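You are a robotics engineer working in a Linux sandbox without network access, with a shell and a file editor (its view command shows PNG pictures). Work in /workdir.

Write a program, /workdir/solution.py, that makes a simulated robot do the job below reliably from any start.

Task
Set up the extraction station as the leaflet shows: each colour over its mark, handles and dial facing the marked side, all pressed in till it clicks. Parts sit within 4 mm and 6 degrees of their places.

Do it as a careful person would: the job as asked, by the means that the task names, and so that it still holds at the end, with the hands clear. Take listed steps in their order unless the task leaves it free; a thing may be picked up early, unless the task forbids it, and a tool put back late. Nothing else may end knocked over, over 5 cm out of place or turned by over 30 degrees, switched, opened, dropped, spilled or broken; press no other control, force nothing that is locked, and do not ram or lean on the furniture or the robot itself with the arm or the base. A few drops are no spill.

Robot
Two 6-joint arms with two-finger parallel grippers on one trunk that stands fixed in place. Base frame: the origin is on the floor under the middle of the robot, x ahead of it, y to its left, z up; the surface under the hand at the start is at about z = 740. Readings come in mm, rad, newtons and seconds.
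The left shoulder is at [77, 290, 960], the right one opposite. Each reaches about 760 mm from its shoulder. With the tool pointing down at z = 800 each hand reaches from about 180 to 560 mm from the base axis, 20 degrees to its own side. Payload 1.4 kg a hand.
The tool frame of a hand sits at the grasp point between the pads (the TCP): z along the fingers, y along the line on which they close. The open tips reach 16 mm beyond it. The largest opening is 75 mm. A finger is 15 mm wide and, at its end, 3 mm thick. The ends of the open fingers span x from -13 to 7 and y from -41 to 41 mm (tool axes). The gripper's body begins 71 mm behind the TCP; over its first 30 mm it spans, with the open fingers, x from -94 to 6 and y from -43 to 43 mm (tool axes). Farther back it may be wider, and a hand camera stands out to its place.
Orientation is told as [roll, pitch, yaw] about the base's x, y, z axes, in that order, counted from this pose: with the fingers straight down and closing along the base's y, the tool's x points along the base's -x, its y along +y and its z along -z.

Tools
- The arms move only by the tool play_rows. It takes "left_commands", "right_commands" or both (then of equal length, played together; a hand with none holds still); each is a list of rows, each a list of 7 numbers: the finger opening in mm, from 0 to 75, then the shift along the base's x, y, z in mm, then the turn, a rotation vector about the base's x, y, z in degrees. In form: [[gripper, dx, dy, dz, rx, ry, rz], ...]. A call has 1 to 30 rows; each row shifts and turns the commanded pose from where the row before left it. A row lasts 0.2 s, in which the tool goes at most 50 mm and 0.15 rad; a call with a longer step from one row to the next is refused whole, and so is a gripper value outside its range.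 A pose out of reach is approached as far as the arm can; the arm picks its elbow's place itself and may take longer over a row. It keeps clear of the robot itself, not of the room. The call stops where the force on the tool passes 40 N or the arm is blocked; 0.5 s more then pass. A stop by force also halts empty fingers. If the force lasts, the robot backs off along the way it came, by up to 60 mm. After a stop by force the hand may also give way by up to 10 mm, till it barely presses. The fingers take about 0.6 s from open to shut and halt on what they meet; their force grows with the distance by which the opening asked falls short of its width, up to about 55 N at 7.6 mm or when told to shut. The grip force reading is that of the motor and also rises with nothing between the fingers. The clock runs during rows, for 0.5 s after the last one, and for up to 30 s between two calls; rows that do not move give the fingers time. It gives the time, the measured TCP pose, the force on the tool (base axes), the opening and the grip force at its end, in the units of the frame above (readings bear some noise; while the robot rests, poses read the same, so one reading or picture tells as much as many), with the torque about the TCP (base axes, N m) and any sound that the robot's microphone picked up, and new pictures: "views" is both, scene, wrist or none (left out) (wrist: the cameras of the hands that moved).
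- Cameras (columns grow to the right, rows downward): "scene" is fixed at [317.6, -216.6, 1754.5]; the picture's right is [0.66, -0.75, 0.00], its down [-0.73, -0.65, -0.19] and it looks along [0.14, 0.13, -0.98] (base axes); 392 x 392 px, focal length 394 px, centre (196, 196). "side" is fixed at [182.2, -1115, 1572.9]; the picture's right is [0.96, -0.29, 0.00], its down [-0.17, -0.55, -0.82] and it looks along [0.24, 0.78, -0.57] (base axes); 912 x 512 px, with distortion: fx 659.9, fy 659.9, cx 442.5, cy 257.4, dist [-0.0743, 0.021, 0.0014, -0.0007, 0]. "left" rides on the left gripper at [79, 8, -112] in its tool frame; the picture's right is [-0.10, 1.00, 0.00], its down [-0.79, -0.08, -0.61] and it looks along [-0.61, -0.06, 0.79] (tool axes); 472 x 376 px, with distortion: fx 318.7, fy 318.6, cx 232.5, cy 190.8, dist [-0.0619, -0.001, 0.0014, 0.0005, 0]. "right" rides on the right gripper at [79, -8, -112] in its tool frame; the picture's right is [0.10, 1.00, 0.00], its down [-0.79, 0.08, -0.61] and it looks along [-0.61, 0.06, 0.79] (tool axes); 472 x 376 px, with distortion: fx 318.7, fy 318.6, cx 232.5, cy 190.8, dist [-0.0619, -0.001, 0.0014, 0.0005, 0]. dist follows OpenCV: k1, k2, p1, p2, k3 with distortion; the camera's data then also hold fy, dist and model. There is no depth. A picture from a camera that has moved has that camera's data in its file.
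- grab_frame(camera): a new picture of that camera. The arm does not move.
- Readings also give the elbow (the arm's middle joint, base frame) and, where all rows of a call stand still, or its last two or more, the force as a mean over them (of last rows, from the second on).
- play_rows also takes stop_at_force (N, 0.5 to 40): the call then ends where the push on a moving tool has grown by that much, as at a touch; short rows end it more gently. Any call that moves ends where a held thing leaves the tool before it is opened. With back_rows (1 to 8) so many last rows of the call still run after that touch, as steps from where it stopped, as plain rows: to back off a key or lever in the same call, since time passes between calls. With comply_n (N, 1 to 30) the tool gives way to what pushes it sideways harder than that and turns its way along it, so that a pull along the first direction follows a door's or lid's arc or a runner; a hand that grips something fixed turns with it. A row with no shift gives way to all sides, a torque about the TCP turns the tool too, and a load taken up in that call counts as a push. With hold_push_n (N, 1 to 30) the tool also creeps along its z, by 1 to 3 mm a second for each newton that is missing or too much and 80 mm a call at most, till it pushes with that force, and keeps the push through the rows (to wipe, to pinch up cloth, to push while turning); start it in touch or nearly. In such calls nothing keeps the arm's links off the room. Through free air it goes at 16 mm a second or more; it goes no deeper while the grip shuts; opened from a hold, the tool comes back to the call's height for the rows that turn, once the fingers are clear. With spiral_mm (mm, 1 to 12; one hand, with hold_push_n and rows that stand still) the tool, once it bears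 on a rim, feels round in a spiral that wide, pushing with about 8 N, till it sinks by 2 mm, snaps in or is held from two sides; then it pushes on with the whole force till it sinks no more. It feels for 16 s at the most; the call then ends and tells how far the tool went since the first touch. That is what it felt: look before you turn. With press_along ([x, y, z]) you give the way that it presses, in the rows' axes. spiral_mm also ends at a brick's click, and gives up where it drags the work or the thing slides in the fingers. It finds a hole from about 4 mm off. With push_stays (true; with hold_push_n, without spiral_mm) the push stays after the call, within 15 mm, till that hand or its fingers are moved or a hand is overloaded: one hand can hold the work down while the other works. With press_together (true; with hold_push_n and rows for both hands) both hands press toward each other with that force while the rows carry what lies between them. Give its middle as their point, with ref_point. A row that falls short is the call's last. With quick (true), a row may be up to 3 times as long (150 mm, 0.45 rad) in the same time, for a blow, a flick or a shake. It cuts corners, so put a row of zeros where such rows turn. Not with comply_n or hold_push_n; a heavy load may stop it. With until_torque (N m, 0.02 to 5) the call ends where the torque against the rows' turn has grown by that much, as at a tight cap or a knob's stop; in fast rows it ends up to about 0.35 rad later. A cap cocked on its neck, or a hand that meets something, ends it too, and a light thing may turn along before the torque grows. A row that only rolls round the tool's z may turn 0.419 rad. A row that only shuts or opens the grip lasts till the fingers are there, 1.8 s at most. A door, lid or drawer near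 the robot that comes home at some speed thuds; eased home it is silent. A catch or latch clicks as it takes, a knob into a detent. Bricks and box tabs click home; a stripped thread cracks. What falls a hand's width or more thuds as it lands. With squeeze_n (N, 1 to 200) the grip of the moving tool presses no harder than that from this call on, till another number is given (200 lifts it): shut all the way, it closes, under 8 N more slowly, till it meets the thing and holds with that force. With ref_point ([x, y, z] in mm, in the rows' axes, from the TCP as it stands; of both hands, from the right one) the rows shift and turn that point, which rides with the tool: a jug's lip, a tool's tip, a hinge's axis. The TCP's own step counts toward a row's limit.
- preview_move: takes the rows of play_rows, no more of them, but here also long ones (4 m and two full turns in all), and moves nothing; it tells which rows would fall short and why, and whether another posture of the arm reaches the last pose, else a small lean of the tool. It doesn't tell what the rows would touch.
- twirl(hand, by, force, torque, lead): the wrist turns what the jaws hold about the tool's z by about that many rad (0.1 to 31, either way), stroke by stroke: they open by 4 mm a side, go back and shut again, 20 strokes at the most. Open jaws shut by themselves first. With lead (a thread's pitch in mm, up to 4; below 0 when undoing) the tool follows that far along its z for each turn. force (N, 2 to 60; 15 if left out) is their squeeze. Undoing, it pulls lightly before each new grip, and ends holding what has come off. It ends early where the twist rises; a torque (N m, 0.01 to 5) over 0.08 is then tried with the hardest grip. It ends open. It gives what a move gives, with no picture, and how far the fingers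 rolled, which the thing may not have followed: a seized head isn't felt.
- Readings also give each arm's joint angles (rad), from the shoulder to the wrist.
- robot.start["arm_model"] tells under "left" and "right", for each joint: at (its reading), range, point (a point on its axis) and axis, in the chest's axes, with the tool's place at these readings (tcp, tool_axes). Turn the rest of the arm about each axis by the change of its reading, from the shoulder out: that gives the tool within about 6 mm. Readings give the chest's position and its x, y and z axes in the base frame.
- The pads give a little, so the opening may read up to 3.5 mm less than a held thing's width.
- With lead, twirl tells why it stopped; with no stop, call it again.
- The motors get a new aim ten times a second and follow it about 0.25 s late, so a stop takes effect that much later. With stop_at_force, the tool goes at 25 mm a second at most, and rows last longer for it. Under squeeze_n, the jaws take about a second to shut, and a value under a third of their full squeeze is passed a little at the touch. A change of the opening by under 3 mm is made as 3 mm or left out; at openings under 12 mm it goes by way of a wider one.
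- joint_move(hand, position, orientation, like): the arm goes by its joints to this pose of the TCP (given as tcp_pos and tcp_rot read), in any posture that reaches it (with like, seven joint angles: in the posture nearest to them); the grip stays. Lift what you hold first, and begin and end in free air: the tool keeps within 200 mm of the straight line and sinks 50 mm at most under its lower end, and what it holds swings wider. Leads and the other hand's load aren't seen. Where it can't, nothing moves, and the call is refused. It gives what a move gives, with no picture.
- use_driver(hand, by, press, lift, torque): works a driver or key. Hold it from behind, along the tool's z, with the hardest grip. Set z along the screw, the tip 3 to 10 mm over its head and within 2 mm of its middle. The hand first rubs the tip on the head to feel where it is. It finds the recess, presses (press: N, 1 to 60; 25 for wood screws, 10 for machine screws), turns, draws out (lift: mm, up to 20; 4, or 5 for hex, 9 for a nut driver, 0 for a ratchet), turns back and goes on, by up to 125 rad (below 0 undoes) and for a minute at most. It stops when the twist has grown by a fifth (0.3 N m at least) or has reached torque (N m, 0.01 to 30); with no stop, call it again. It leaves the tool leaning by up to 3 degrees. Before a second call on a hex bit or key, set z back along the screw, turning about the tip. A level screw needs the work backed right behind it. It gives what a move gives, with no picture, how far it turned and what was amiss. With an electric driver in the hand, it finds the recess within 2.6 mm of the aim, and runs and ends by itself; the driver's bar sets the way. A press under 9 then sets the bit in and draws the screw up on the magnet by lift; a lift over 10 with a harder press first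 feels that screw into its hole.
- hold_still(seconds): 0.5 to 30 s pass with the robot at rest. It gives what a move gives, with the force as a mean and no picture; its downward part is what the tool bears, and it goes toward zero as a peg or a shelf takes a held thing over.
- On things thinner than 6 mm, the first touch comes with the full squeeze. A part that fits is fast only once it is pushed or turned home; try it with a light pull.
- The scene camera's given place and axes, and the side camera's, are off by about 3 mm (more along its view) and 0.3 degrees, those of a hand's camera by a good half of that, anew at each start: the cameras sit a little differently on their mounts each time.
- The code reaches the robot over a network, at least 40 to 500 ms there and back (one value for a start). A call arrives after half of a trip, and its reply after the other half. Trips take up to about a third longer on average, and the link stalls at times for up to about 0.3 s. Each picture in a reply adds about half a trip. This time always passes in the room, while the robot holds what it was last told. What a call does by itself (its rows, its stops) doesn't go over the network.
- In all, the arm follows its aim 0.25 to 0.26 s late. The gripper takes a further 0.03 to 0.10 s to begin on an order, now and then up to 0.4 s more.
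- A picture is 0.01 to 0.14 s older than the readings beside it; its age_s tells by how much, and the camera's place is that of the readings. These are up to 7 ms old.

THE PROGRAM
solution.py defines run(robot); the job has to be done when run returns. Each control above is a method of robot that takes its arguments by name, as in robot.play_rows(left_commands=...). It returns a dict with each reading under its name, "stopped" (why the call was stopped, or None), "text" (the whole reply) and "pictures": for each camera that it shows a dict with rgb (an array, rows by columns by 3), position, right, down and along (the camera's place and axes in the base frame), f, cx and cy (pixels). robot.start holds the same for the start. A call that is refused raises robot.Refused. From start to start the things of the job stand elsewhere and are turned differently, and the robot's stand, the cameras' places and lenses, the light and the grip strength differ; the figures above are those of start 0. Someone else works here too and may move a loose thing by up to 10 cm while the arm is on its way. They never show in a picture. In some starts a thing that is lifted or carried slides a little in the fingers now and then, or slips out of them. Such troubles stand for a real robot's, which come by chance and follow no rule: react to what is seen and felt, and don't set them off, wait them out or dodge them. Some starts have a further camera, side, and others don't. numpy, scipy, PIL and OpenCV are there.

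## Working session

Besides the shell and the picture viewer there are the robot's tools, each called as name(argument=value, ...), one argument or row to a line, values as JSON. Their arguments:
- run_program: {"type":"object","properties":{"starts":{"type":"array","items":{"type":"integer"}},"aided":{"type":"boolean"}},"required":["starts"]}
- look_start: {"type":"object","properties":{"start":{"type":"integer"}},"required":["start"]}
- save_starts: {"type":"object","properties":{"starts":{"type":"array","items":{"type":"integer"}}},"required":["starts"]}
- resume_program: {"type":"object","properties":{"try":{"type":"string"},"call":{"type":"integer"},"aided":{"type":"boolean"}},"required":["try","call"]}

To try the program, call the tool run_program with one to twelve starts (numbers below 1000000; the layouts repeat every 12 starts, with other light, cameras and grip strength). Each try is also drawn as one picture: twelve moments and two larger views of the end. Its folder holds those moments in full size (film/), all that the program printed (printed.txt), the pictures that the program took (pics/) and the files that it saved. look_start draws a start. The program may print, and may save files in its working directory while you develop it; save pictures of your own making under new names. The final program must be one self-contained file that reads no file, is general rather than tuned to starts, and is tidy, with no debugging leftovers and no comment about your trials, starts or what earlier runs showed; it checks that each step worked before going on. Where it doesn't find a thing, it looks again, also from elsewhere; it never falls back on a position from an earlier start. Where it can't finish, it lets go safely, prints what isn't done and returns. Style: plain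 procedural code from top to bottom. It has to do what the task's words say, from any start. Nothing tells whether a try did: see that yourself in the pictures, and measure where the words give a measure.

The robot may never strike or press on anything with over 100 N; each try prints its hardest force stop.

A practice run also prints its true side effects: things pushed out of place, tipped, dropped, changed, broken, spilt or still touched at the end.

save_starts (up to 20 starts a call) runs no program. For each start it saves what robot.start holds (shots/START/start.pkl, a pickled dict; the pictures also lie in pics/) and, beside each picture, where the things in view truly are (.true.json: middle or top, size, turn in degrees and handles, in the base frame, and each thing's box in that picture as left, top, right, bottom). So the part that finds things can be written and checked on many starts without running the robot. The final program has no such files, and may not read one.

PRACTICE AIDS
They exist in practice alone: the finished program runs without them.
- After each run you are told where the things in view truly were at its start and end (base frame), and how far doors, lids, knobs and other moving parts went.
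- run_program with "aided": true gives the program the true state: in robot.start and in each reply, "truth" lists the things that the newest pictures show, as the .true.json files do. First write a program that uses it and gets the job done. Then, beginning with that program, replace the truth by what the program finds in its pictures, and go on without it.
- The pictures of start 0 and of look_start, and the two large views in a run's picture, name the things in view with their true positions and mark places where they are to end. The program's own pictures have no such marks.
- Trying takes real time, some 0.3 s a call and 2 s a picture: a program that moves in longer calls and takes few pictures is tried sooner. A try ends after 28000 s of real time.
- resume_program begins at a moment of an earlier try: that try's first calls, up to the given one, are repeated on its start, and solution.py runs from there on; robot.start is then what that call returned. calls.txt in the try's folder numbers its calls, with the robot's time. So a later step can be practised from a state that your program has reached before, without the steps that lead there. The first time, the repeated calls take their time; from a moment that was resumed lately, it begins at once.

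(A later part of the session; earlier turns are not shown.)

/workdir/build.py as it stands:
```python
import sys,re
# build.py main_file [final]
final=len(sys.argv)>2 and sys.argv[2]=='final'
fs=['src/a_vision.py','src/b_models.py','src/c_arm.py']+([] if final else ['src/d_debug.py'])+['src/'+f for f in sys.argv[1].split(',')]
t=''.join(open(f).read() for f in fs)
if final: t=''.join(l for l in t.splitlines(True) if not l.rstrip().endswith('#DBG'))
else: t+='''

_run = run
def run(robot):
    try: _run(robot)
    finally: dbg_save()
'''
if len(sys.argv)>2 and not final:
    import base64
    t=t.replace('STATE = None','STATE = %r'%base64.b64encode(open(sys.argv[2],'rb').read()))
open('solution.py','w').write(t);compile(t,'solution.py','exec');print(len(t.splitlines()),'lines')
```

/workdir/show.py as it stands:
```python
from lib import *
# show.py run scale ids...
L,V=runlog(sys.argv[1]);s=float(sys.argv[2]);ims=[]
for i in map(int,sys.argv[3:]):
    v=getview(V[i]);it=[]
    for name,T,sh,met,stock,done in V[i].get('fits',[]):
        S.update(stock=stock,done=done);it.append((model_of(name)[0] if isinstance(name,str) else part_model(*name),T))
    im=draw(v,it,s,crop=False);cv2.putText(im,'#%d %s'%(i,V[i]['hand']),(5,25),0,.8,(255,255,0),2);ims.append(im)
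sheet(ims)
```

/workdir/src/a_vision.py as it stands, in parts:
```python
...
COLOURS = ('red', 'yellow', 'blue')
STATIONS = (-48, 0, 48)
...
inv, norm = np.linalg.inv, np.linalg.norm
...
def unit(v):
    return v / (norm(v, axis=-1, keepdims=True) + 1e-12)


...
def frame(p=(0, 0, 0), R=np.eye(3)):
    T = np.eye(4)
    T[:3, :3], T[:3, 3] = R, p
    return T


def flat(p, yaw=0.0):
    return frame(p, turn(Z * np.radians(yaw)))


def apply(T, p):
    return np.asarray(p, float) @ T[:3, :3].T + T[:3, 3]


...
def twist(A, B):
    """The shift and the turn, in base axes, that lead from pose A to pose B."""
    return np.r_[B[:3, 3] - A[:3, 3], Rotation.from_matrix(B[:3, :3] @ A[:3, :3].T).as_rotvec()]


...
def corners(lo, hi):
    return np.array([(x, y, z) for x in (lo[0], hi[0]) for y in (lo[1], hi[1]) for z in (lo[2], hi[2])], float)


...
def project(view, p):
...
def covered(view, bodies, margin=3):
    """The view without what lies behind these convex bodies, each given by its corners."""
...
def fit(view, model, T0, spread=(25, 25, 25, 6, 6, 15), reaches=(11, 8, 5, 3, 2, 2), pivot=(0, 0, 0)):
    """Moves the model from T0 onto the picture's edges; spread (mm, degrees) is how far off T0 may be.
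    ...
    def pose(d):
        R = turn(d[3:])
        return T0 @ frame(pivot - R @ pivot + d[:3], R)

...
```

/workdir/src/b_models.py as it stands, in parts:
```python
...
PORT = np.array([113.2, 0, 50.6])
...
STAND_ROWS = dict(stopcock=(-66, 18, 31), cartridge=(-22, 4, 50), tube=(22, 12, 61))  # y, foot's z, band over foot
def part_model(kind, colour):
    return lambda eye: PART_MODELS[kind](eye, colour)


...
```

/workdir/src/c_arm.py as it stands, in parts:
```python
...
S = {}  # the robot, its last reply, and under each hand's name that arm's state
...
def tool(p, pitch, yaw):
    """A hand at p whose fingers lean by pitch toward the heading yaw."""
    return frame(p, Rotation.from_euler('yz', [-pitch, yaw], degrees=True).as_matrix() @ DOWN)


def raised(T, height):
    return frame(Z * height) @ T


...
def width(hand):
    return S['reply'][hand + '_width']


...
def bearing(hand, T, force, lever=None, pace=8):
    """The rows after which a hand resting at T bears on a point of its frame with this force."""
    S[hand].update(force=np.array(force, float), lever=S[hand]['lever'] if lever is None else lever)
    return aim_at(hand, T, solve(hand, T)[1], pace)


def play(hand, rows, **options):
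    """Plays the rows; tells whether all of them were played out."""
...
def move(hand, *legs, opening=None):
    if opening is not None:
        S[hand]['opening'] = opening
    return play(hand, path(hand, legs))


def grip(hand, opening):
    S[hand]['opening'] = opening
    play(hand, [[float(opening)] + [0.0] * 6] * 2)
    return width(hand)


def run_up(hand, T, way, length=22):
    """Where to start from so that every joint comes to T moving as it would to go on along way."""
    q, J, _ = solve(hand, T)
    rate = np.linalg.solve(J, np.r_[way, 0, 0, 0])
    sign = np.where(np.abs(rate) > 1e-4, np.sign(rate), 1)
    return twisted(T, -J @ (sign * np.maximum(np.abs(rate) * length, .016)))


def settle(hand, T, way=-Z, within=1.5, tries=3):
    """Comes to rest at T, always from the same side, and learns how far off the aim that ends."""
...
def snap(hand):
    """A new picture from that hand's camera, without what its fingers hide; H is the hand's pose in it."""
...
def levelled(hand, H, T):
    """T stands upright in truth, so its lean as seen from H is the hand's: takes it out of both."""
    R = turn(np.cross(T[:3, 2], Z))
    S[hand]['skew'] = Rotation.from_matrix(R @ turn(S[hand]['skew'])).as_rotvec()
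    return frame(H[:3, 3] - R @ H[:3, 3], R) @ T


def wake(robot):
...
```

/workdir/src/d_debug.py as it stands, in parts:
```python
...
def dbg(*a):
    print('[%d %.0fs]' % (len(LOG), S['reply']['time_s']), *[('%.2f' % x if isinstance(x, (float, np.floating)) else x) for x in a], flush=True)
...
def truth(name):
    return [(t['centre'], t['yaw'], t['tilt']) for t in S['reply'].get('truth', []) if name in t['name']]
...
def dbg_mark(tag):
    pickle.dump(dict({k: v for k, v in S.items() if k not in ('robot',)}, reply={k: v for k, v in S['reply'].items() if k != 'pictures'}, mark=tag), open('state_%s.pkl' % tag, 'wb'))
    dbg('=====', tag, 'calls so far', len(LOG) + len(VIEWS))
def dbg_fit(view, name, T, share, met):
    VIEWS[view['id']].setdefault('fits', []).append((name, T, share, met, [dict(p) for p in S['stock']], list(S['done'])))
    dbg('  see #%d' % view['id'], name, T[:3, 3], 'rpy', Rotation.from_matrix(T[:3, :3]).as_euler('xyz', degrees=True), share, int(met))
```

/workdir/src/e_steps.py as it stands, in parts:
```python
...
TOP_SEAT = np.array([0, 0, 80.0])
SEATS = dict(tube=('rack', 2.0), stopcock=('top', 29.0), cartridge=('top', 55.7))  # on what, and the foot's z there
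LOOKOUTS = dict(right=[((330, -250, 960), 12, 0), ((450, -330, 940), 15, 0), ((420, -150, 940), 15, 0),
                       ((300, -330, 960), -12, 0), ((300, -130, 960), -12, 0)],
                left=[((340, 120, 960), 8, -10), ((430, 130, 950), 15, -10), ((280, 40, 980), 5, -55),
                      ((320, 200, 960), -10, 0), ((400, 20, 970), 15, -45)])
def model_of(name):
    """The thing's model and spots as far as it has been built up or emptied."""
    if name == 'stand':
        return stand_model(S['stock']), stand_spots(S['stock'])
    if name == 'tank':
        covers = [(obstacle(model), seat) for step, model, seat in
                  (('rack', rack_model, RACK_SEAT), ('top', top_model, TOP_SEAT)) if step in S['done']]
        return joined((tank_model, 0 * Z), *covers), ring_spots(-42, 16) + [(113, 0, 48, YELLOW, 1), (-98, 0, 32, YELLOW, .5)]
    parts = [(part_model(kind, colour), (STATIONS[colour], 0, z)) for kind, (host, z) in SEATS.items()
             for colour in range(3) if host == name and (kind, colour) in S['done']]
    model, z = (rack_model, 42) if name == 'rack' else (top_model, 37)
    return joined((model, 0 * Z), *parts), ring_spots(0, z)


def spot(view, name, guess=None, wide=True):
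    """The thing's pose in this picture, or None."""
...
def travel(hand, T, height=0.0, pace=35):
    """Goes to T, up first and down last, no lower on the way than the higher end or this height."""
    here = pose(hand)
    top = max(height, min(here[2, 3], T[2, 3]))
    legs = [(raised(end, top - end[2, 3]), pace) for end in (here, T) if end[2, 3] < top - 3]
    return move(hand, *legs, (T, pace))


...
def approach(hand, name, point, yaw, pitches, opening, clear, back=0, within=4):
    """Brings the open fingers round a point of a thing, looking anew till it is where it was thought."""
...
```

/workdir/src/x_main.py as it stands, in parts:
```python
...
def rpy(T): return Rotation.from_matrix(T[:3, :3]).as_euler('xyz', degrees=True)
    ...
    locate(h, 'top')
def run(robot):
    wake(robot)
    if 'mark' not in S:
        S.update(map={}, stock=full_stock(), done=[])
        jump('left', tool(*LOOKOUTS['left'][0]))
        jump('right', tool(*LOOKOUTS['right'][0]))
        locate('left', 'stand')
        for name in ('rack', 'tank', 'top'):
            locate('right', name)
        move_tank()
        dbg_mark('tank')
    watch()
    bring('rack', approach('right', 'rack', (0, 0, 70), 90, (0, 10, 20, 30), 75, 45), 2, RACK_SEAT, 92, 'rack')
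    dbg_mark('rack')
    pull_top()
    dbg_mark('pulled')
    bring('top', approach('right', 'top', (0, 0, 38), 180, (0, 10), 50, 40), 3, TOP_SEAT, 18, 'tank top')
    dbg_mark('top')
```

```bash
cd /workdir && python3 - <<'E'
t=open('src/x_main.py').read()
a=t.index("def run(robot):")
t=t[:a]+'''
GRIPS = dict(tube=70, cartridge=60, stopcock=31, gauge=45)
RADII = dict(tube=8.1, cartridge=9.3, stopcock=6.9, gauge=19.8)
LENGTH = dict(tube=75, cartridge=66, stopcock=35, gauge=61)
def read_colours(view, T):
    hues = view['maps'][:3] / (view['value'] + 20)
    for kind, (y, z, band) in STAND_ROWS.items():
        parts = [p for p in S['stock'] if p['kind'] == kind]
        score = []
        for p in parts:
            c = apply(T, p['place'] + (band + 3) * Z)
            u, v = np.round(project(view, c + 7 * unit((view['T'][:3, 3] - c) * [1, 1, 0]))).astype(int)
            score.append(hues[:, v - 2:v + 3, u - 2:u + 3].mean((1, 2)))
        for p, s in zip(parts, score):
            p['colour'] = int(np.argmax(s))
        dbg(kind, np.array(score) * 100)
def right_watch(hd=65, D=165, z=900, pitch=25):
    c = S['work']
    travel('right', tool(apply(flat((c[0], c[1], z), hd), (-D, 0, 0)), pitch, hd), 930)
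def do_part(kind, colour, tn):
    h = 'left'
    part = next(p for p in S['stock'] if p['kind'] == kind and (p['colour'] == colour or kind == 'gauge'))
    model = part_model(kind, colour)
    G = approach(h, 'stand', part['place'] + GRIPS[kind] * Z, 90, range(20, 45, 5), 2 * RADII[kind] + 22, 45, 0, 2)
    dbg('width', grip(h, 0), truth(tn), S['reply']['left_grip_force'])
    v = snap(h)
    T = spot(v, 'stand', S['map']['stand'], False)
    held = inv(G) @ frame(part['place'])
    if T is not None:
        dbg('held by stand', twist(held, inv(v['H']) @ T @ frame(part['place'])))
        held = inv(v['H']) @ T @ frame(part['place'])
    P, share, met = fit(v, model, v['H'] @ held, (2, 2, 2, 3, 3, 5), (5, 3, 2, 2), pivot=GRIPS[kind] * Z)
    dbg_fit(v, (kind, colour), P, share, met)
    dbg('held by fit', twist(held, inv(v['H']) @ P))
    S['stock'] = [p for p in S['stock'] if p is not part]
    H = pose(h)
    move(h, (raised(H, 30), 6))
    dbg('lift', twist(pose(h), raised(H, 30)), truth(tn), S['reply']['left_ft_force'])
    move(h, (raised(H, 110), 20))
    v = snap(h)
    P, share, met = fit(v, model, v['H'] @ held, (2, 2, 2, 3, 3, 5), (5, 3, 2, 2), pivot=GRIPS[kind] * Z)
    dbg_fit(v, (kind, colour), P, share, met)
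    dbg('held lifted', twist(held, inv(v['H']) @ P), truth(tn))
    host, z = SEATS[kind]
    seat = frame(PORT * [1, 1, 0] + z * Z) if kind == 'gauge' else frame((STATIONS[colour], 0, z))
    gap = dict(tube=48, cartridge=14, stopcock=14, gauge=14)[kind]
    goal = raised(S['lmap'][host] @ seat @ inv(held), gap + 12)
    travel(h, raised(goal, 45), max(goal[2, 3] + 45, pose(h)[2, 3]), 30)
    for k in range(3):
        if k: settle(h, goal)
        v = snap(h)
        P, share, met = fit(v, model, v['H'] @ held, (1, 1, 2, 2, 2, 5), (5, 3, 2, 2), pivot=GRIPS[kind] * Z)
        dbg_fit(v, (kind, colour), P, share, met)
        dbg('held now', twist(held, inv(v['H']) @ P))
        v = covered(v, [apply(P, corners((-RADII[kind], -RADII[kind], 0), (RADII[kind], RADII[kind], LENGTH[kind])))])
        T = spot(v, host, S['lmap'][host], False)
        dbg('rel', (inv(T @ seat) @ P)[:3, 3], rpy(inv(T) @ P), truth(tn), truth(dict(rack='rack', top='tank top', tank='vacuum tank')[host]))
        S['lmap'][host] = levelled(h, v['H'], T)
        goal = raised(S['lmap'][host] @ seat @ inv(held), gap)
        if k == 2: snap('right')
    end = raised(goal, -gap)
    move(h, (run_up(h, goal, -Z), 25), (goal, 7), (raised(goal, -12), 5))
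    dbg('in', twist(pose(h), raised(goal, -12)), truth(tn), S['reply']['left_ft_force'])
    move(h, (end, 6))
    dbg('seat', twist(pose(h), end), truth(tn), S['reply']['left_ft_force'])
    H = pose(h)
    for f in (2, 5, 10, 15, 20, 28):
        play(h, bearing(h, H, -f * Z, 0 * Z))
        dbg('push', f, twist(H, pose(h))[:3], np.degrees(twist(H, pose(h))[3:]), truth(tn), S['reply']['left_ft_force'])
        if 'click' in S['reply']['text'] or kind == 'tube' and f == 10: break
    snap(h); snap('right')
    play(h, bearing(h, pose(h), 0 * Z))
    grip(h, width(h) + 8)
    move(h, (raised(pose(h), 60), 12))
    S['done'].append((kind, colour))
    snap(h)
    dbg(truth(tn))
    dbg_mark('%s%d' % (kind, colour))
def run(robot):
    wake(robot)
    if S['mark'] == 'rack':
        S['work'] = pose('right')[:3, 3]
        S['lmap'] = dict(tank=S['map']['tank'], rack=S['map']['rack'])
        right_watch()
        travel('left', tool(*LOOKOUTS['left'][0]))
        v = snap('left')
        read_colours(v, spot(v, 'stand', S['map']['stand']))
        for colour in range(3):
            do_part('tube', colour, COLOURS[colour] + ' fraction')
'''
open('src/x_main.py','w').write(t)
t=open('src/e_steps.py').read()
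t=t.replace("cartridge=('top', 55.7))","cartridge=('top', 55.7), gauge=('tank', 42.6))")
t=t.replace("for colour in range(3) if host == name and","for colour in range(3) if host == name and kind != 'gauge' and")
open('src/e_steps.py','w').write(t)
E
python3 build.py e_steps.py,x_main.py runs/010_start1/state_rack.pkl
```

```text
934 lines
```

resume_program(
  try="010_start1",
  call=49,
  aided=true,
)

```text
start 1: the program ran to its end; ended at 191 s after 86 calls; force stops 0; side effects: none; picture: runs/011_start1/film.png
truly, at the start (base frame, mm): vacuum tank middle [544.0, -114.0, 786.0], turned -80.0 degrees; collecting rack middle [384.0, -359.0, 780.0], turned -78.0 degrees; tank top middle [678.0, -353.0, 758.0], turned -80.0 degrees; red fraction tube middle [486.0, 99.0, 789.0], turned -92.0 degrees; yellow fraction tube middle [484.0, 55.0, 789.0], turned -92.0 degrees; blue fraction tube middle [487.0, 143.0, 789.0], turned -92.0 degrees; vacuum gauge middle [529.0, 97.0, 788.0], turned -92.0 degrees; red stopcock middle [391.0, 58.0, 775.0], turned -92.0 degrees; red sorbent cartridge middle [440.0, 56.0, 777.0], turned -92.0 degrees; yellow stopcock middle [395.0, 146.0, 775.0], turned -92.0 degrees; yellow sorbent cartridge middle [442.0, 100.0, 777.0], turned -92.0 degrees; blue stopcock middle [393.0, 102.0, 775.0], turned -92.0 degrees; blue sorbent cartridge middle [443.0, 144.0, 777.0], turned -92.0 degrees; stator middle [430.0, 297.0, 751.0], turned -90.0 degrees; stator ring middle [488.0, 635.0, 753.0], turned -90.0 degrees; cartridge stand middle [464.0, 99.0, 753.0], turned -92.0 degrees
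truly, at the end (base frame, mm): vacuum tank middle [311.0, -116.0, 786.0], turned -137.0 degrees; collecting rack middle [317.0, -108.0, 786.0], turned -137.0 degrees; tank top middle [678.0, -353.0, 758.0], turned -80.0 degrees; red fraction tube middle [352.0, -75.0, 787.0], turned -137.0 degrees; yellow fraction tube middle [317.0, -109.0, 787.0], turned -136.0 degrees; blue fraction tube middle [282.0, -141.0, 787.0], turned -137.0 degrees; vacuum gauge middle [529.0, 97.0, 788.0], turned -92.0 degrees; red stopcock middle [391.0, 58.0, 775.0], turned -92.0 degrees; red sorbent cartridge middle [440.0, 56.0, 777.0], turned -92.0 degrees; yellow stopcock middle [395.0, 146.0, 775.0], turned -92.0 degrees; yellow sorbent cartridge middle [442.0, 100.0, 777.0], turned -92.0 degrees; blue stopcock middle [393.0, 102.0, 775.0], turned -92.0 degrees; blue sorbent cartridge middle [443.0, 144.0, 777.0], turned -92.0 degrees; cartridge stand middle [464.0, 99.0, 753.0], turned -92.0 degrees; knurled ring nut middle [440.0, 219.0, 765.0], turned -90.0 degrees
.   0.  -0. ]
[44 173s]   see #25 rack [321.2 -98.2 747.4] rpy [  -0.9    1.2 -133. ] 0.88 85
[44 173s] rel [  6.8   5.5 104.8] [ 1.5 -1.8 -0.4] [([282.0, -149.0, 891.0], -137.0, 4)] [([315.0, -110.0, 786.0], -137.0, 0)]
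[45 176s] settle left [-0.3  0.1 -0.8] [0.4 0.2 0. ] sag [  1.4   0.1 -11.5   8.3   3.4  -0.5]
[45 176s]   see #26 ('tube', 2) [ 288.1 -137.5  796. ] rpy [   0.1   -0.9 -133.1] 0.32 7
[45 176s] held now [ 0.7 -0.3  0.1  0.   0.  -0. ]
[45 176s]   see #26 rack [ 320.8 -103.1  745.5] rpy [   0.9    0.2 -132.8] 0.85 218
[45 176s] rel [-0.7  0.1 48.6] [-0.8 -1.1 -0.3] [([283.0, -141.0, 834.0], -137.0, 3)] [([315.0, -110.0, 786.0], -137.0, 0)]
[46 178s] settle left [0.3 1.2 0. ] [ 0.1 -0.  -0.1] sag [ 0.8 -1.4 -9.   7.8  3.9 -1.9]
[46 178s]   see #27 ('tube', 2) [ 286.5 -137.   793.8] rpy [   0.    -0.2 -132.8] 0.32 7
[46 178s] held now [-0.1  0.5  0.3  0.  -0.  -0. ]
[46 178s]   see #27 rack [ 319.1 -102.1  745.4] rpy [   0.     0.  -132.8] 0.84 217
[46 178s] rel [-0.2 -0.2 46.4] [-0.  -0.3 -0. ] [([282.0, -142.0, 833.0], -137.0, 2)] [([315.0, -110.0, 786.0], -137.0, 0)]
[47 181s] in [-0.2  0.2 -0.4  0.   0.   0. ] [([282.0, -141.0, 822.0], -137.0, 2)] [-0.1, -0.1, 1.2]
[48 183s]    ! None ['left hand out of reach, approached as far as the arm can: row 5 (row 5: the arm would meet the other arm; short by 6.0 mm and 0.0 rad)']
[48 183s] seat [  0.1   0.6 -15.1  -0.    0.    0. ] [([282.0, -141.0, 800.0], -137.0, 2)] [1.4, -1.6, 1.1]
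[49 184s]    ! None ['left hand out of reach, approached as far as the arm can: row 1 (row 1: the arm would meet the other arm; short by 8.0 mm and 0.017 rad)']
[49 184s] push 2 [-0.1  0.  -0.1] [0. 0. 0.] [([282.0, -141.0, 800.0], -137.0, 2)] [0.4, -0.5, 1.8]
[50 185s]    ! None ['left hand out of reach, approached as far as the arm can: row 1 (row 1: the arm would meet the other arm; short by 7.0 mm and 0.017 rad)']
[50 185s] push 5 [-0.1  0.  -0.2] [0. 0. 0.] [([282.0, -141.0, 800.0], -137.0, 2)] [1.3, -0.6, 1.5]
[51 186s]    ! None ['left hand out of reach, approached as far as the arm can: row 1 (row 1: the arm would meet the other arm; short by 7.0 mm and 0.017 rad)']
[51 186s] push 10 [-0.2  0.  -0.3] [0. 0. 0.] [([282.0, -141.0, 800.0], -137.0, 2)] [0.9, -0.5, 0.8]
[52 187s]    ! None ['left hand out of reach, approached as far as the arm can: row 1 (row 1: the arm would meet the other arm; short by 7.0 mm and 0.017 rad)']
[54 190s] [([282.0, -141.0, 787.0], -137.0, 0)]
[54 190s] ===== tube2 calls so far 86
```

```bash
cd /workdir && cut -c1-200 runs/011_start1/printed.txt | head -100; OMP_NUM_THREADS=1 python3 show.py 11 1.3 0 1 2 3 4 6 7 8 9
```

```text
[2 84s]   see #0 stand [479.8 115.8 744.2] rpy [  2.5   0.  -88.1] 0.91 484
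[2 84s] stopcock [[  6.7  58.3 -65. ]
 [-62.8 -62.8  52.4]
 [ 59.8  -1.  -59.9]]
[2 84s] cartridge [[-53.6 -53.6  44.1]
 [  9.4  56.  -65.5]
 [ 57.3  -0.8 -57.6]]
[2 84s] tube [[-65.  -65.   53.9]
 [ 62.4  -0.8 -62.5]
 [ 10.4  59.3 -69.7]]
[3 87s]   see #1 stand [475.4  99.6 734.9] rpy [  2.4  -1.1 -87.9] 0.92 239
[3 87s] approach stand pitch 20.00 off [ -0.  -11.8  -1.9] [-0.  -0.   0.4]
[4 88s]   see #2 stand [468.6  99.3 736.1] rpy [  0.2  -0.2 -88.2] 0.95 249
[4 88s] approach stand pitch 20.00 off [-1.6 -2.2  0.6] [ 0.   0.  -0.3]
[5 91s]   at grasp [1.3 0.4 0.8]
[6 93s] width 14.60 [([486.0, 99.0, 789.0], -92.0, 0)] 50.60
[6 93s]   see #3 stand [467.6 100.  735.5] rpy [ -0.    0.  -88.1] 0.95 300
[6 93s] held by stand [-1.2  0.2 -0.2 -0.  -0.   0. ]
[6 93s]   see #3 ('tube', 0) [489.7 101.  746.8] rpy [ -0.4  -0.2 -88.1] 1.00 20
[6 93s] held by fit [ 0.1  0.2  0.7  0.   0.  -0. ]
[7 95s] lift [ 1.4  1.   2.5  0.  -0.  -0. ] [([484.0, 98.0, 816.0], -92.0, 0)] [0.2, 0.2, -2.7]
[8 97s]   see #4 ('tube', 0) [488.2 103.4 853.7] rpy [ -0.9   0.4 -88.4] 0.60 12
[8 97s] held lifted [ 0.4  0.4  0.3  0.   0.  -0. ] [([484.0, 99.0, 895.0], -93.0, 0)]
[9 100s]   see #5 ('tube', 0) [361.4 -73.4 848.6] rpy [  -0.2   -1.9 -133.6] 0.60 11
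[9 100s] held now [ 0.5 -2.  -0.1  0.   0.  -0. ]
[9 100s]   see #5 rack [ 322.9 -106.   743. ] rpy [  -0.7    0.6 -131.9] 0.97 211
[9 100s] rel [ -3.1   5.6 103.1] [ 0.5 -2.5 -1.8] [([359.0, -78.0, 888.0], -138.0, 1)] [([316.0, -110.0, 786.0], -136.0, 0)]
[10 102s] settle left [0.9 0.1 1.1] [-0.1 -0.2 -0.1] sag [-0.5 -0.8 -0.7  0.1  0.4 -1.9]
[10 102s]   see #6 ('tube', 0) [352.6 -74.2 792.4] rpy [  -0.6   -2.2 -131.8] 0.66 13
[10 102s] held now [ 0.5 -2.  -0.1  0.   0.  -0. ]
[10 102s]   see #6 rack [ 323.8 -108.8  743.5] rpy [   0.3    0.2 -131.8] 1.00 242
[10 102s] rel [ 2.8 -1.3 46.8] [-0.9 -2.4 -0. ] [([350.0, -77.0, 832.0], -136.0, 1)] [([316.0, -110.0, 786.0], -136.0, 0)]
[11 104s] settle left [ 1.  -1.4  3.7] [-0.3 -0.3 -0.1] sag [-0.2 -2.9 -4.1  1.5  0.8 -2.8]
[12 106s] settle left [-0.7  0.  -1.3] [ 0.2  0.1 -0. ] sag [ 0.6 -1.3 -4.6  2.3  1.4 -2.4]
[12 106s]   see #7 ('tube', 0) [353.7 -74.4 794.5] rpy [  -0.2   -2.2 -131.8] 0.67 13
[12 106s] held now [ 0.5 -2.  -0.1  0.   0.  -0. ]
[12 106s]   see #7 rack [ 322.8 -109.2  743.6] rpy [   0.    -0.1 -131.8] 1.00 249
[12 106s] rel [ 1.6 -0.1 49. ] [-0.2 -2.1 -0. ] [([352.0, -77.0, 834.0], -136.0, 0)] [([316.0, -110.0, 786.0], -136.0, 0)]
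[13 109s] in [ 0.8  0.8 -0.5  0.  -0.   0. ] [([350.0, -78.0, 821.0], -136.0, 0)] [1.6, -1.3, 1.9]
[14 112s] seat [ 1.   0.8 -2.3  0.   0.   0. ] [([350.0, -77.0, 787.0], -136.0, 0)] [-0.6, 0.1, 3.0]
[15 112s] push 2 [-0.2  0.  -0.1] [ 0.2  0.  -0.1] [([350.0, -77.0, 787.0], -136.0, 0)] [0.3, -1.1, 5.3]
[16 114s] push 5 [-0.7  0.1 -0.7] [ 0.3 -0.1 -0.1] [([350.0, -77.0, 787.0], -136.0, 0)] [-1.2, 2.3, 7.6]
[17 115s] push 10 [-0.9  0.4 -1.1] [ 0.4 -0.1  0. ] [([350.0, -77.0, 787.0], -136.0, 0)] [-2.4, 4.8, 12.6]
[20 121s] [([350.0, -78.0, 787.0], -137.0, 0)]
[20 121s] ===== tube0 calls so far 32
[21 124s]   see #12 stand [465.9 100.6 735.7] rpy [ -0.1  -0.7 -87.8] 0.89 161
[21 124s] approach stand pitch 20.00 off [-1.9  2.5  0. ] [-0.   0.   0.3]
[22 127s]   at grasp [ 0.1  0.9 -0.8]
[23 128s] width 14.60 [([484.0, 56.0, 790.0], -92.0, 2)] 51.00
[23 128s]   see #13 stand [464.8 100.3 736. ] rpy [  0.   -0.  -88.1] 0.81 235
[23 128s] held by stand [ 1.3 -1.6 -0.   0.   0.   0. ]
[23 128s]   see #13 ('tube', 1) [488.1  57.2 747.5] rpy [ -0.5  -1.8 -88.1] 1.00 23
[23 128s] held by fit [ 0.2  0.2  0.4  0.   0.  -0. ]
[24 131s] lift [-0.1  0.7  1.4  0.   0.  -0. ] [([484.0, 56.0, 817.0], -92.0, 2)] [1.6, -0.2, -1.0]
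[25 132s]   see #14 ('tube', 1) [487.2  59.7 857.9] rpy [ -0.3   0.9 -88. ] 0.68 15
[25 132s] held lifted [ 0.3  2.9  0.  -0.   0.   0. ] [([483.0, 55.0, 899.0], -92.0, 1)]
[26 135s]   see #15 ('tube', 1) [ 320.4 -109.6  858. ] rpy [   0.8   -1.3 -132.6] 0.31 7
[26 135s] held now [ 0.3 -0.8  0.1  0.   0.  -0. ]
[26 135s]   see #15 rack [ 321.6 -102.8  745. ] rpy [  -1.2    0.5 -133. ] 0.96 125
[26 135s] rel [  4.9   1.3 111.2] [ 2.1 -1.8  0.3] [([316.0, -114.0, 897.0], -137.0, 2)] [([316.0, -111.0, 786.0], -137.0, 0)]
[27 138s] settle left [-0.1 -0.  -0.7] [ 0.2 -0.1 -0.2] sag [ 1.2 -0.  -5.5  3.   2.4 -3.7]
[27 138s]   see #16 ('tube', 1) [ 323.2 -106.7  795.1] rpy [   0.1   -1.3 -132.8] 0.32 7
[27 138s] held now [ 0.2 -0.6  0.2  0.   0.  -0. ]
[27 138s]   see #16 rack [ 322.5 -107.5  744.2] rpy [   1.     0.2 -132.8] 0.91 231
[27 138s] rel [-1.3  0.8 48.9] [-0.9 -1.5  0. ] [([319.0, -110.0, 834.0], -137.0, 2)] [([316.0, -111.0, 786.0], -137.0, 0)]
[28 140s] settle left [1.2 0.1 3.1] [-0.3 -0.3  0.1] sag [ 0.5 -3.7 -4.9  2.6  3.6 -3.8]
[29 142s] settle left [-1.7  0.1 -1.4] [0.  0.2 0.2] sag [ 1.4 -4.4 -1.1  0.7  2.9 -0.7]
[30 143s] settle left [ 1.1 -0.9  1.9] [-0.2 -0.2  0. ] sag [ 1.1 -4.4 -4.7  2.1  3.2 -0.9]
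[30 143s]   see #17 ('tube', 1) [ 320.5 -104.8  792.3] rpy [  -0.2   -0.5 -132.9] 0.48 11
[30 143s] held now [-0.1  0.8  0.3  0.  -0.  -0. ]
[30 143s]   see #17 rack [ 321.2 -106.4  744.7] rpy [   0.1   -0.  -132.8] 0.92 226
[30 143s] rel [-0.7 -1.6 45.6] [-0.2 -0.5 -0.1] [([316.0, -109.0, 831.0], -137.0, 1)] [([316.0, -111.0, 786.0], -137.0, 0)]
[31 147s] in [ 0.1  0.5 -1.8  0.   0.   0. ] [([317.0, -110.0, 823.0], -137.0, 1)] [0.7, 0.0, 2.6]
[32 149s] seat [ 1.2  2.  -2.5  0.   0.   0. ] [([317.0, -111.0, 788.0], -137.0, 1)] [2.9, -3.7, 2.5]
[33 150s] push 2 [-0.3  0.1 -0.2] [ 0.  -0.  -0.1] [([317.0, -111.0, 787.0], -137.0, 1)] [2.0, -3.1, 4.6]
[34 151s] push 5 [-0.5  0.3 -0.8] [ 0.2 -0.1  0.2] [([317.0, -111.0, 787.0], -137.0, 1)] [-2.0, 3.2, 7.0]
[35 152s] push 10 [-0.5  0.7 -1.5] [ 0.4 -0.   0.1] [([317.0, -111.0, 787.0], -137.0, 1)] [0.3, -1.0, 12.2]
[38 158s] [([316.0, -110.0, 787.0], -137.0, 0)]
[38 158s] ===== tube1 calls so far 60
[39 161s]   see #22 stand [470.4  99.4 736. ] rpy [ -0.8  -1.  -87.9] 0.92 205
[39 161s] approach stand pitch 20.00 off [ 6.2 -0.6 -1.2] [-0.   0.  -0.1]
[40 164s]   at grasp [-1.   0.7 -0.9]
[41 166s] width 14.60 [([487.0, 144.0, 790.0], -92.0, 3)] 51.10
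[41 166s]   see #23 stand [470.8  99.  734.9] rpy [  0.1   0.1 -88.2] 0.88 205
[41 166s] held by stand [ 1.4 -1.7 -2.4  0.   0.   0. ]
[41 166s]   see #23 ('tube', 2) [491.2 143.1 746.4] rpy [ -0.4  -2.4 -88.2] 1.00 21
[41 166s] held by fit [ 0.3 -0.5  0.5  0.   0.  -0. ]
[42 168s] lift [-1.2  1.1  0.4 -0.   0.  -0. ] [([488.0, 143.0, 819.0], -92.0, 2)] [3.1, -0.7, -2.3]
[43 170s]   see #24 ('tube', 2) [491.6 145.  855.2] rpy [ -0.5  -2.2 -88.4] 0.50 10
[43 170s] held lifted [ 0.7 -0.5 -0.1  0.   0.  -0. ] [([487.0, 143.0, 897.0], -93.0, 2)]
[44 173s]   see #25 ('tube', 2) [ 287.5 -144.7  852.9] rpy [   0.6   -0.6 -133.3] 0.14 2
[44 173s] held now [ 0.5 -0.9 -0.   0.   0.  -0. ]
[44 173s]   see #25 rack [321.2 -98.2 747.4] rpy [  -0.9    1.2 -133. ] 0.88 85
[44 173s] rel [  6.8   5.5 104.8] [ 1.5 -1.8 -0.4] [([282.0, -149.0, 891.0], -137.0, 4)] [([315.0, -110.0, 786.0], -137.0, 0)]
[45 176s] settle left [-0.3  0.1 -0.8] [0.4 0.2 0. ] sag [  1.4   0.1 -11.5   8.3   3.4  -0.5]
[45 176s]   see #26 ('tube', 2) [ 288.1 -137.5  796. ] rpy [   0.1   -0.9 -133.1] 0.32 7
[45 176s] held now [ 0.7 -0.3  0.1  0.   0.  -0. ]
[45 176s]   see #26 rack [ 320.8 -103.1  745.5] rpy [   0.9    0.2 -132.8] 0.85 218
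[45 176s] rel [-0.7  0.1 48.6] [-0.8 -1.1 -0.3] [([283.0, -141.0, 834.0], -137.0, 3)] [([315.0, -110.0, 786.0], -137.0, 0)]
[46 178s] settle left [0.3 1.2 0. ] [ 0.1 -0.  -0.1] sag [ 0.8 -1.4 -9.   7.8  3.9 -1.9]
```

View /workdir/v/a.png

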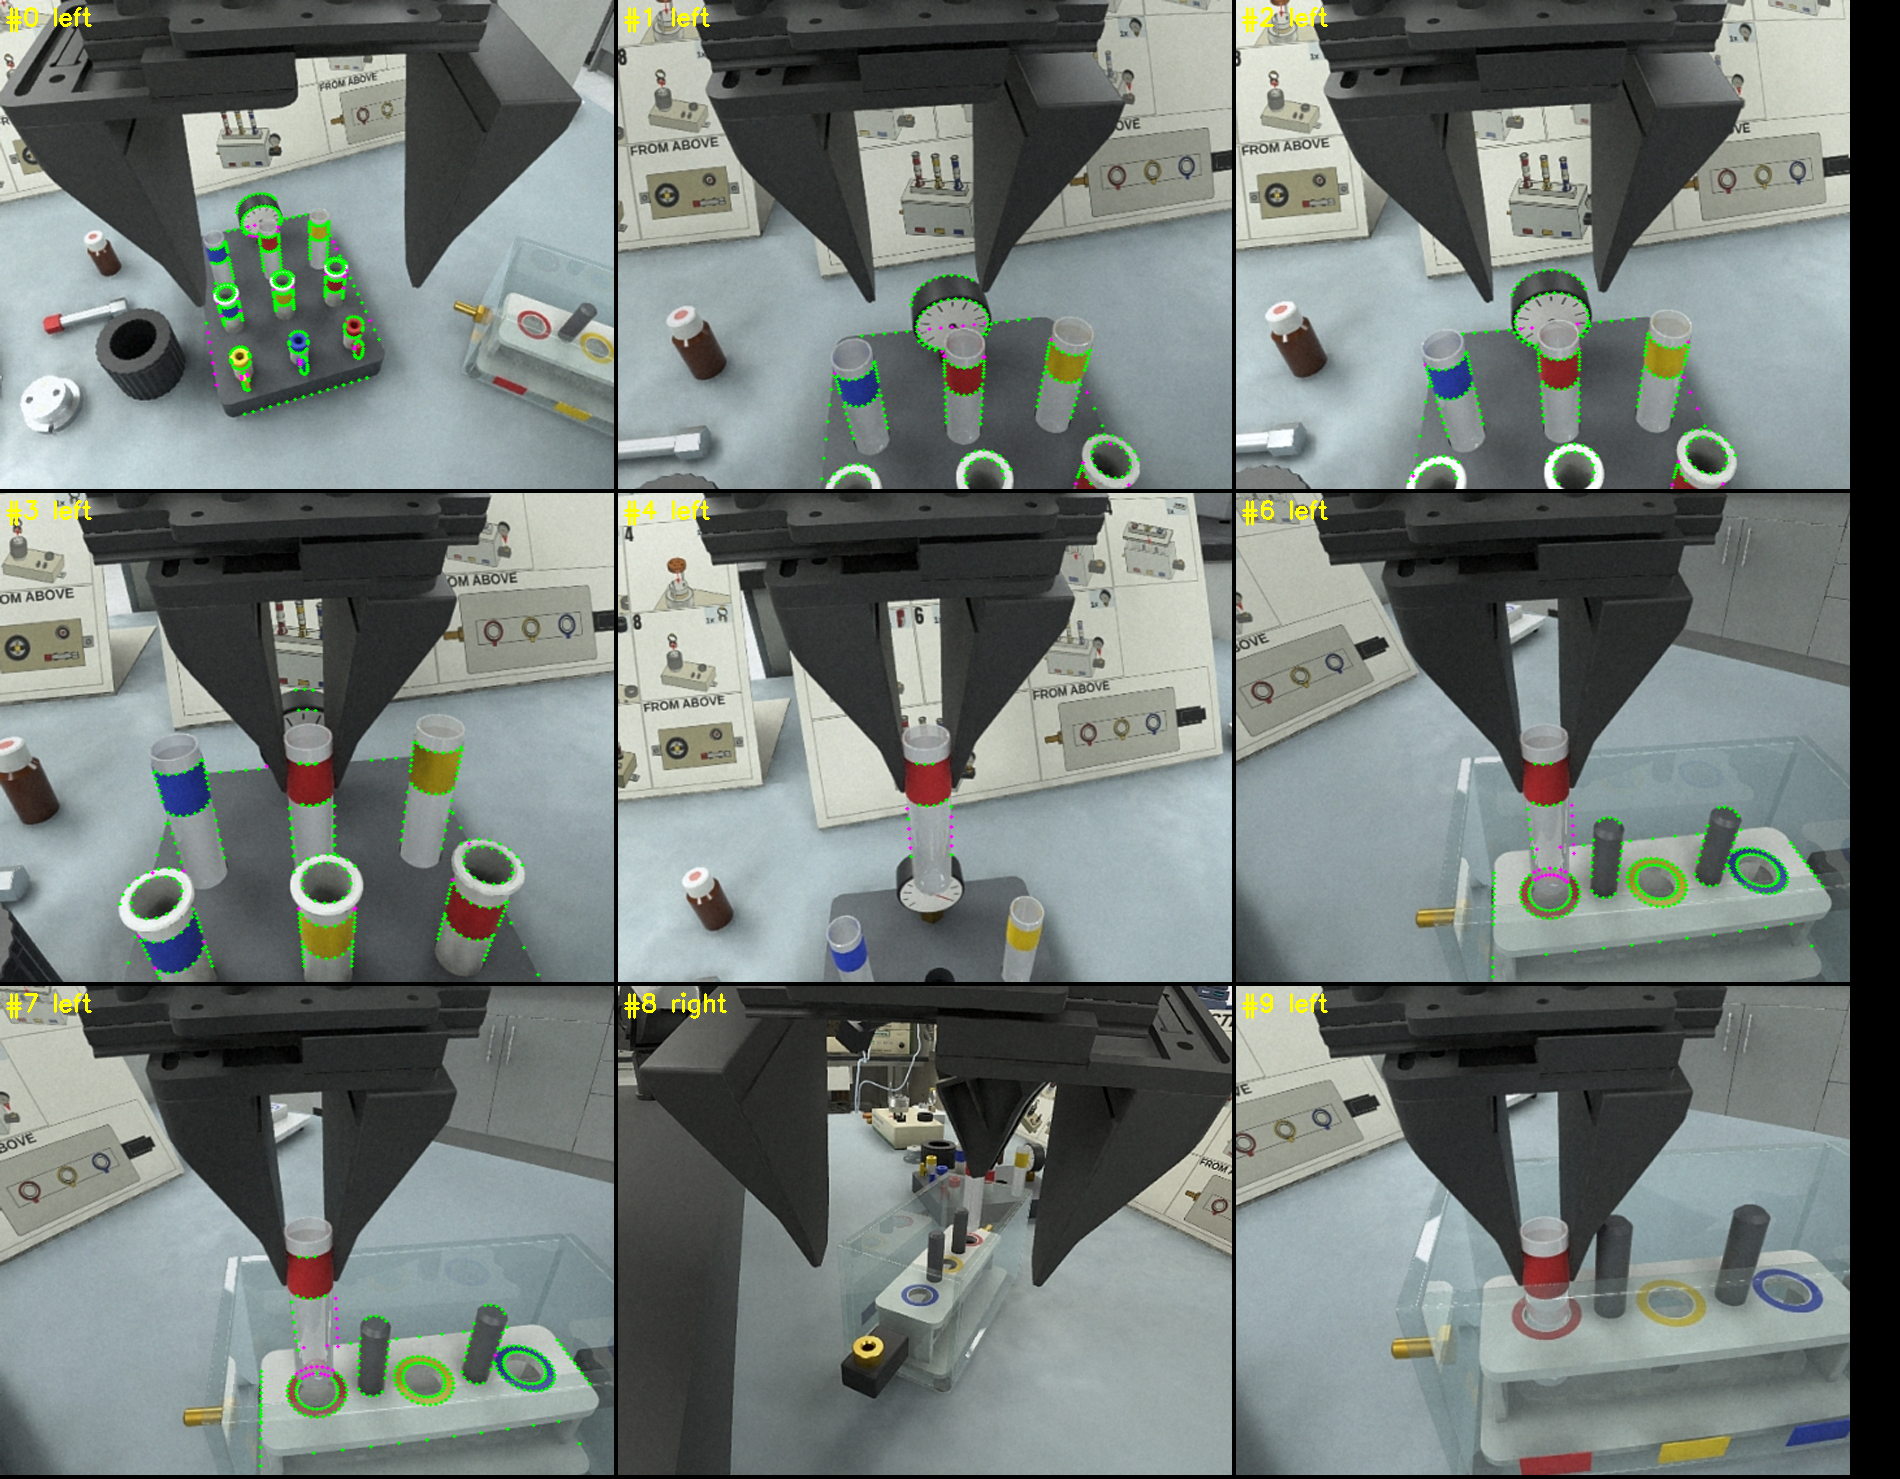

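```bash
cd /workdir
python3 - <<'E'
t=open('src/x_main.py').read()
a=t.index("def run(robot):")
t=t[:a]+'''def run(robot):
    wake(robot)
    if S['mark'] == 'top':
        S['work'] = pose('right')[:3, 3]
        S['lmap'] = dict(tank=S['map']['tank'], rack=S['map']['rack'], top=S['map']['top'])
        right_watch(80, 210, 930, 25)
        travel('left', tool(*LOOKOUTS['left'][0]))
        v = snap('left')
        read_colours(v, spot(v, 'stand', S['map']['stand']))
        do_part('stopcock', 0, 'red stopcock')
        do_part('cartridge', 0, 'red sorbent')
        do_part('gauge', 0, 'gauge')
'''
t=t.replace("range(20, 45, 5), 2 * RADII","range(15, 45, 5), 2 * RADII")
open('src/x_main.py','w').write(t)
E
python3 build.py e_steps.py,x_main.py runs/010_start1/state_top.pkl
```

```text
935 lines
```

resume_program(
  try="010_start1",
  call=86,
  aided=true,
)

```text
start 1: the program crashed; ended at 191 s after 45 calls; force stops 0; side effects: sp cartridge red is still touched; picture: runs/012_start1/film.png
truly, at the start (base frame, mm): vacuum tank middle [544.0, -114.0, 786.0], turned -80.0 degrees; collecting rack middle [384.0, -359.0, 780.0], turned -78.0 degrees; tank top middle [678.0, -353.0, 758.0], turned -80.0 degrees; red fraction tube middle [486.0, 99.0, 789.0], turned -92.0 degrees; yellow fraction tube middle [484.0, 55.0, 789.0], turned -92.0 degrees; blue fraction tube middle [487.0, 143.0, 789.0], turned -92.0 degrees; vacuum gauge middle [529.0, 97.0, 788.0], turned -92.0 degrees; red stopcock middle [391.0, 58.0, 775.0], turned -92.0 degrees; red sorbent cartridge middle [440.0, 56.0, 777.0], turned -92.0 degrees; yellow stopcock middle [395.0, 146.0, 775.0], turned -92.0 degrees; yellow sorbent cartridge middle [442.0,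 100.0, 777.0], turned -92.0 degrees; blue stopcock middle [393.0, 102.0, 775.0], turned -92.0 degrees; blue sorbent cartridge middle [443.0, 144.0, 777.0], turned -92.0 degrees; stator middle [430.0, 297.0, 751.0], turned -90.0 degrees; stator ring middle [488.0, 635.0, 753.0], turned -90.0 degrees; cartridge stand middle [464.0, 99.0, 753.0], turned -92.0 degrees
truly, at the end (base frame, mm): vacuum tank middle [311.0, -116.0, 786.0], turned -137.0 degrees; collecting rack middle [316.0, -110.0, 786.0], turned -136.0 degrees; tank top middle [316.0, -111.0, 838.0], turned -136.0 degrees; red fraction tube middle [485.0, 99.0, 789.0], turned -93.0 degrees; yellow fraction tube middle [483.0, 55.0, 789.0], turned -93.0 degrees; blue fraction tube middle [488.0, 143.0, 789.0], turned -93.0 degrees; vacuum gauge middle [529.0, 97.0, 788.0], turned -93.0 degrees; red stopcock middle [348.0, -74.0, 867.0], turned -136.0 degrees; red sorbent cartridge middle [439.0, 56.0, 965.0], turned -93.0 degrees; yellow stopcock middle [395.0, 147.0, 775.0], turned -93.0 degrees; yellow sorbent cartridge middle [442.0, 101.0, 777.0], turned -93.0 degrees; blue stopcock middle [393.0, 103.0, 775.0], turned -93.0 degrees; blue sorbent cartridge middle [444.0, 145.0, 777.0], turned -93.0 degrees; cartridge stand middle [464.0, 100.0, 753.0], turned -93.0 degrees; knurled ring nut middle [440.0, 219.0, 765.0], turned -90.0 degrees; waste vial middle [565.0, 250.0, 764.0], turned -90.0 degrees
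7.0]
[17 166s] push 10 [ 0.3  0.7 -2.2] [0.2 0.3 0. ] [([348.0, -74.0, 868.0], -136.0, 1)] [-1.1, -0.3, 12.4]
[18 167s]    ! None ['heard: snap']
[18 167s] push 15 [ 0.2  0.9 -3.7] [0.6 0.6 0.1] [([348.0, -74.0, 867.0], -136.0, 1)] [-0.9, 0.4, 16.4]
[19 169s] push 20 [ 0.   0.9 -4.3] [1. 1. 0.] [([348.0, -74.0, 867.0], -136.0, 1)] [-3.8, 3.8, 19.7]
[20 170s] push 28 [ -1.7   2.9 -10.7] [2.9 2.4 0. ] [([348.0, -74.0, 867.0], -136.0, 1)] [-0.8, 0.8, 29.7]
[23 177s] [([348.0, -74.0, 867.0], -136.0, 0)]
[23 177s] ===== stopcock0 calls so far 35
[24 180s]   see #12 stand [465.6 106.  736.4] rpy [ -0.4  -0.4 -88.3] 0.90 305
[24 180s] approach stand pitch 15.00 off [ 0.5 -0.8 -0.6] [-0.   0.  -0.2]
[25 183s]   at grasp [-2.3  1.6 -1.6]
[26 184s] width 13.70 [([439.0, 58.0, 777.0], -93.0, 2)] 50.60
[26 184s]   see #13 stand [464.8 104.1 736.6] rpy [  0.    0.2 -88.5] 0.81 239
[26 184s] held by stand [ 3.2 -0.9  0.2 -0.   0.   0. ]
[26 184s]   see #13 ('cartridge', 0) [443.3  59.4 741.4] rpy [  0.3  -1.9 -88.5] 0.93 28
[26 184s] held by fit [ 0.5 -0.1 -1.1  0.  -0.  -0. ]
[27 187s] lift [-2.3  1.8 -1.3 -0.   0.   0. ] [([441.0, 57.0, 808.0], -93.0, 2)] [-0.3, 0.5, -1.7]
[28 188s]   see #14 ('cartridge', 0) [442.2  59.5 852.8] rpy [  0.2  -1.8 -88.7] 0.74 22
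[28 188s] held lifted [ 0.5 -0.1 -1.   0.  -0.  -0. ] [([438.0, 57.0, 888.0], -93.0, 2)]
[29 190s]    ! None ['left hand out of reach, approached as far as the arm can: row 4 (row 4: joint 4 at its end (1 is at the shoulder); short by 21.0 mm and 0.0 rad)']
[29 190s]   see #15 ('cartridge', 0) [444.1  59.5 929.3] rpy [  0.1  -1.1 -88.7] 0.78 24
[29 190s] held now [ 0.5  0.5 -0.4  0.   0.  -0. ]
[29 190s]   no top in #15
Traceback (most recent call last):
  File "solution.py", line 934, in run
    try: _run(robot)
         ~~~~^^^^^^^
  File "solution.py", line 928, in run
    do_part('cartridge', 0, 'red sorbent')
    ~~~~~~~^^^^^^^^^^^^^^^^^^^^^^^^^^^^^^^
  File "solution.py", line 896, in do_part
    dbg('rel', (inv(T @ seat) @ P)[:3, 3], rpy(inv(T) @ P), truth(tn), truth(dict(rack='rack', top='tank top', tank='vacuum tank')[host]))
                    ~~^~~~~~
ValueError: matmul: Input operand 0 does not have enough dimensions (has 0, gufunc core with signature (n?,k),(k,m?)->(n?,m?) requires 1)
```

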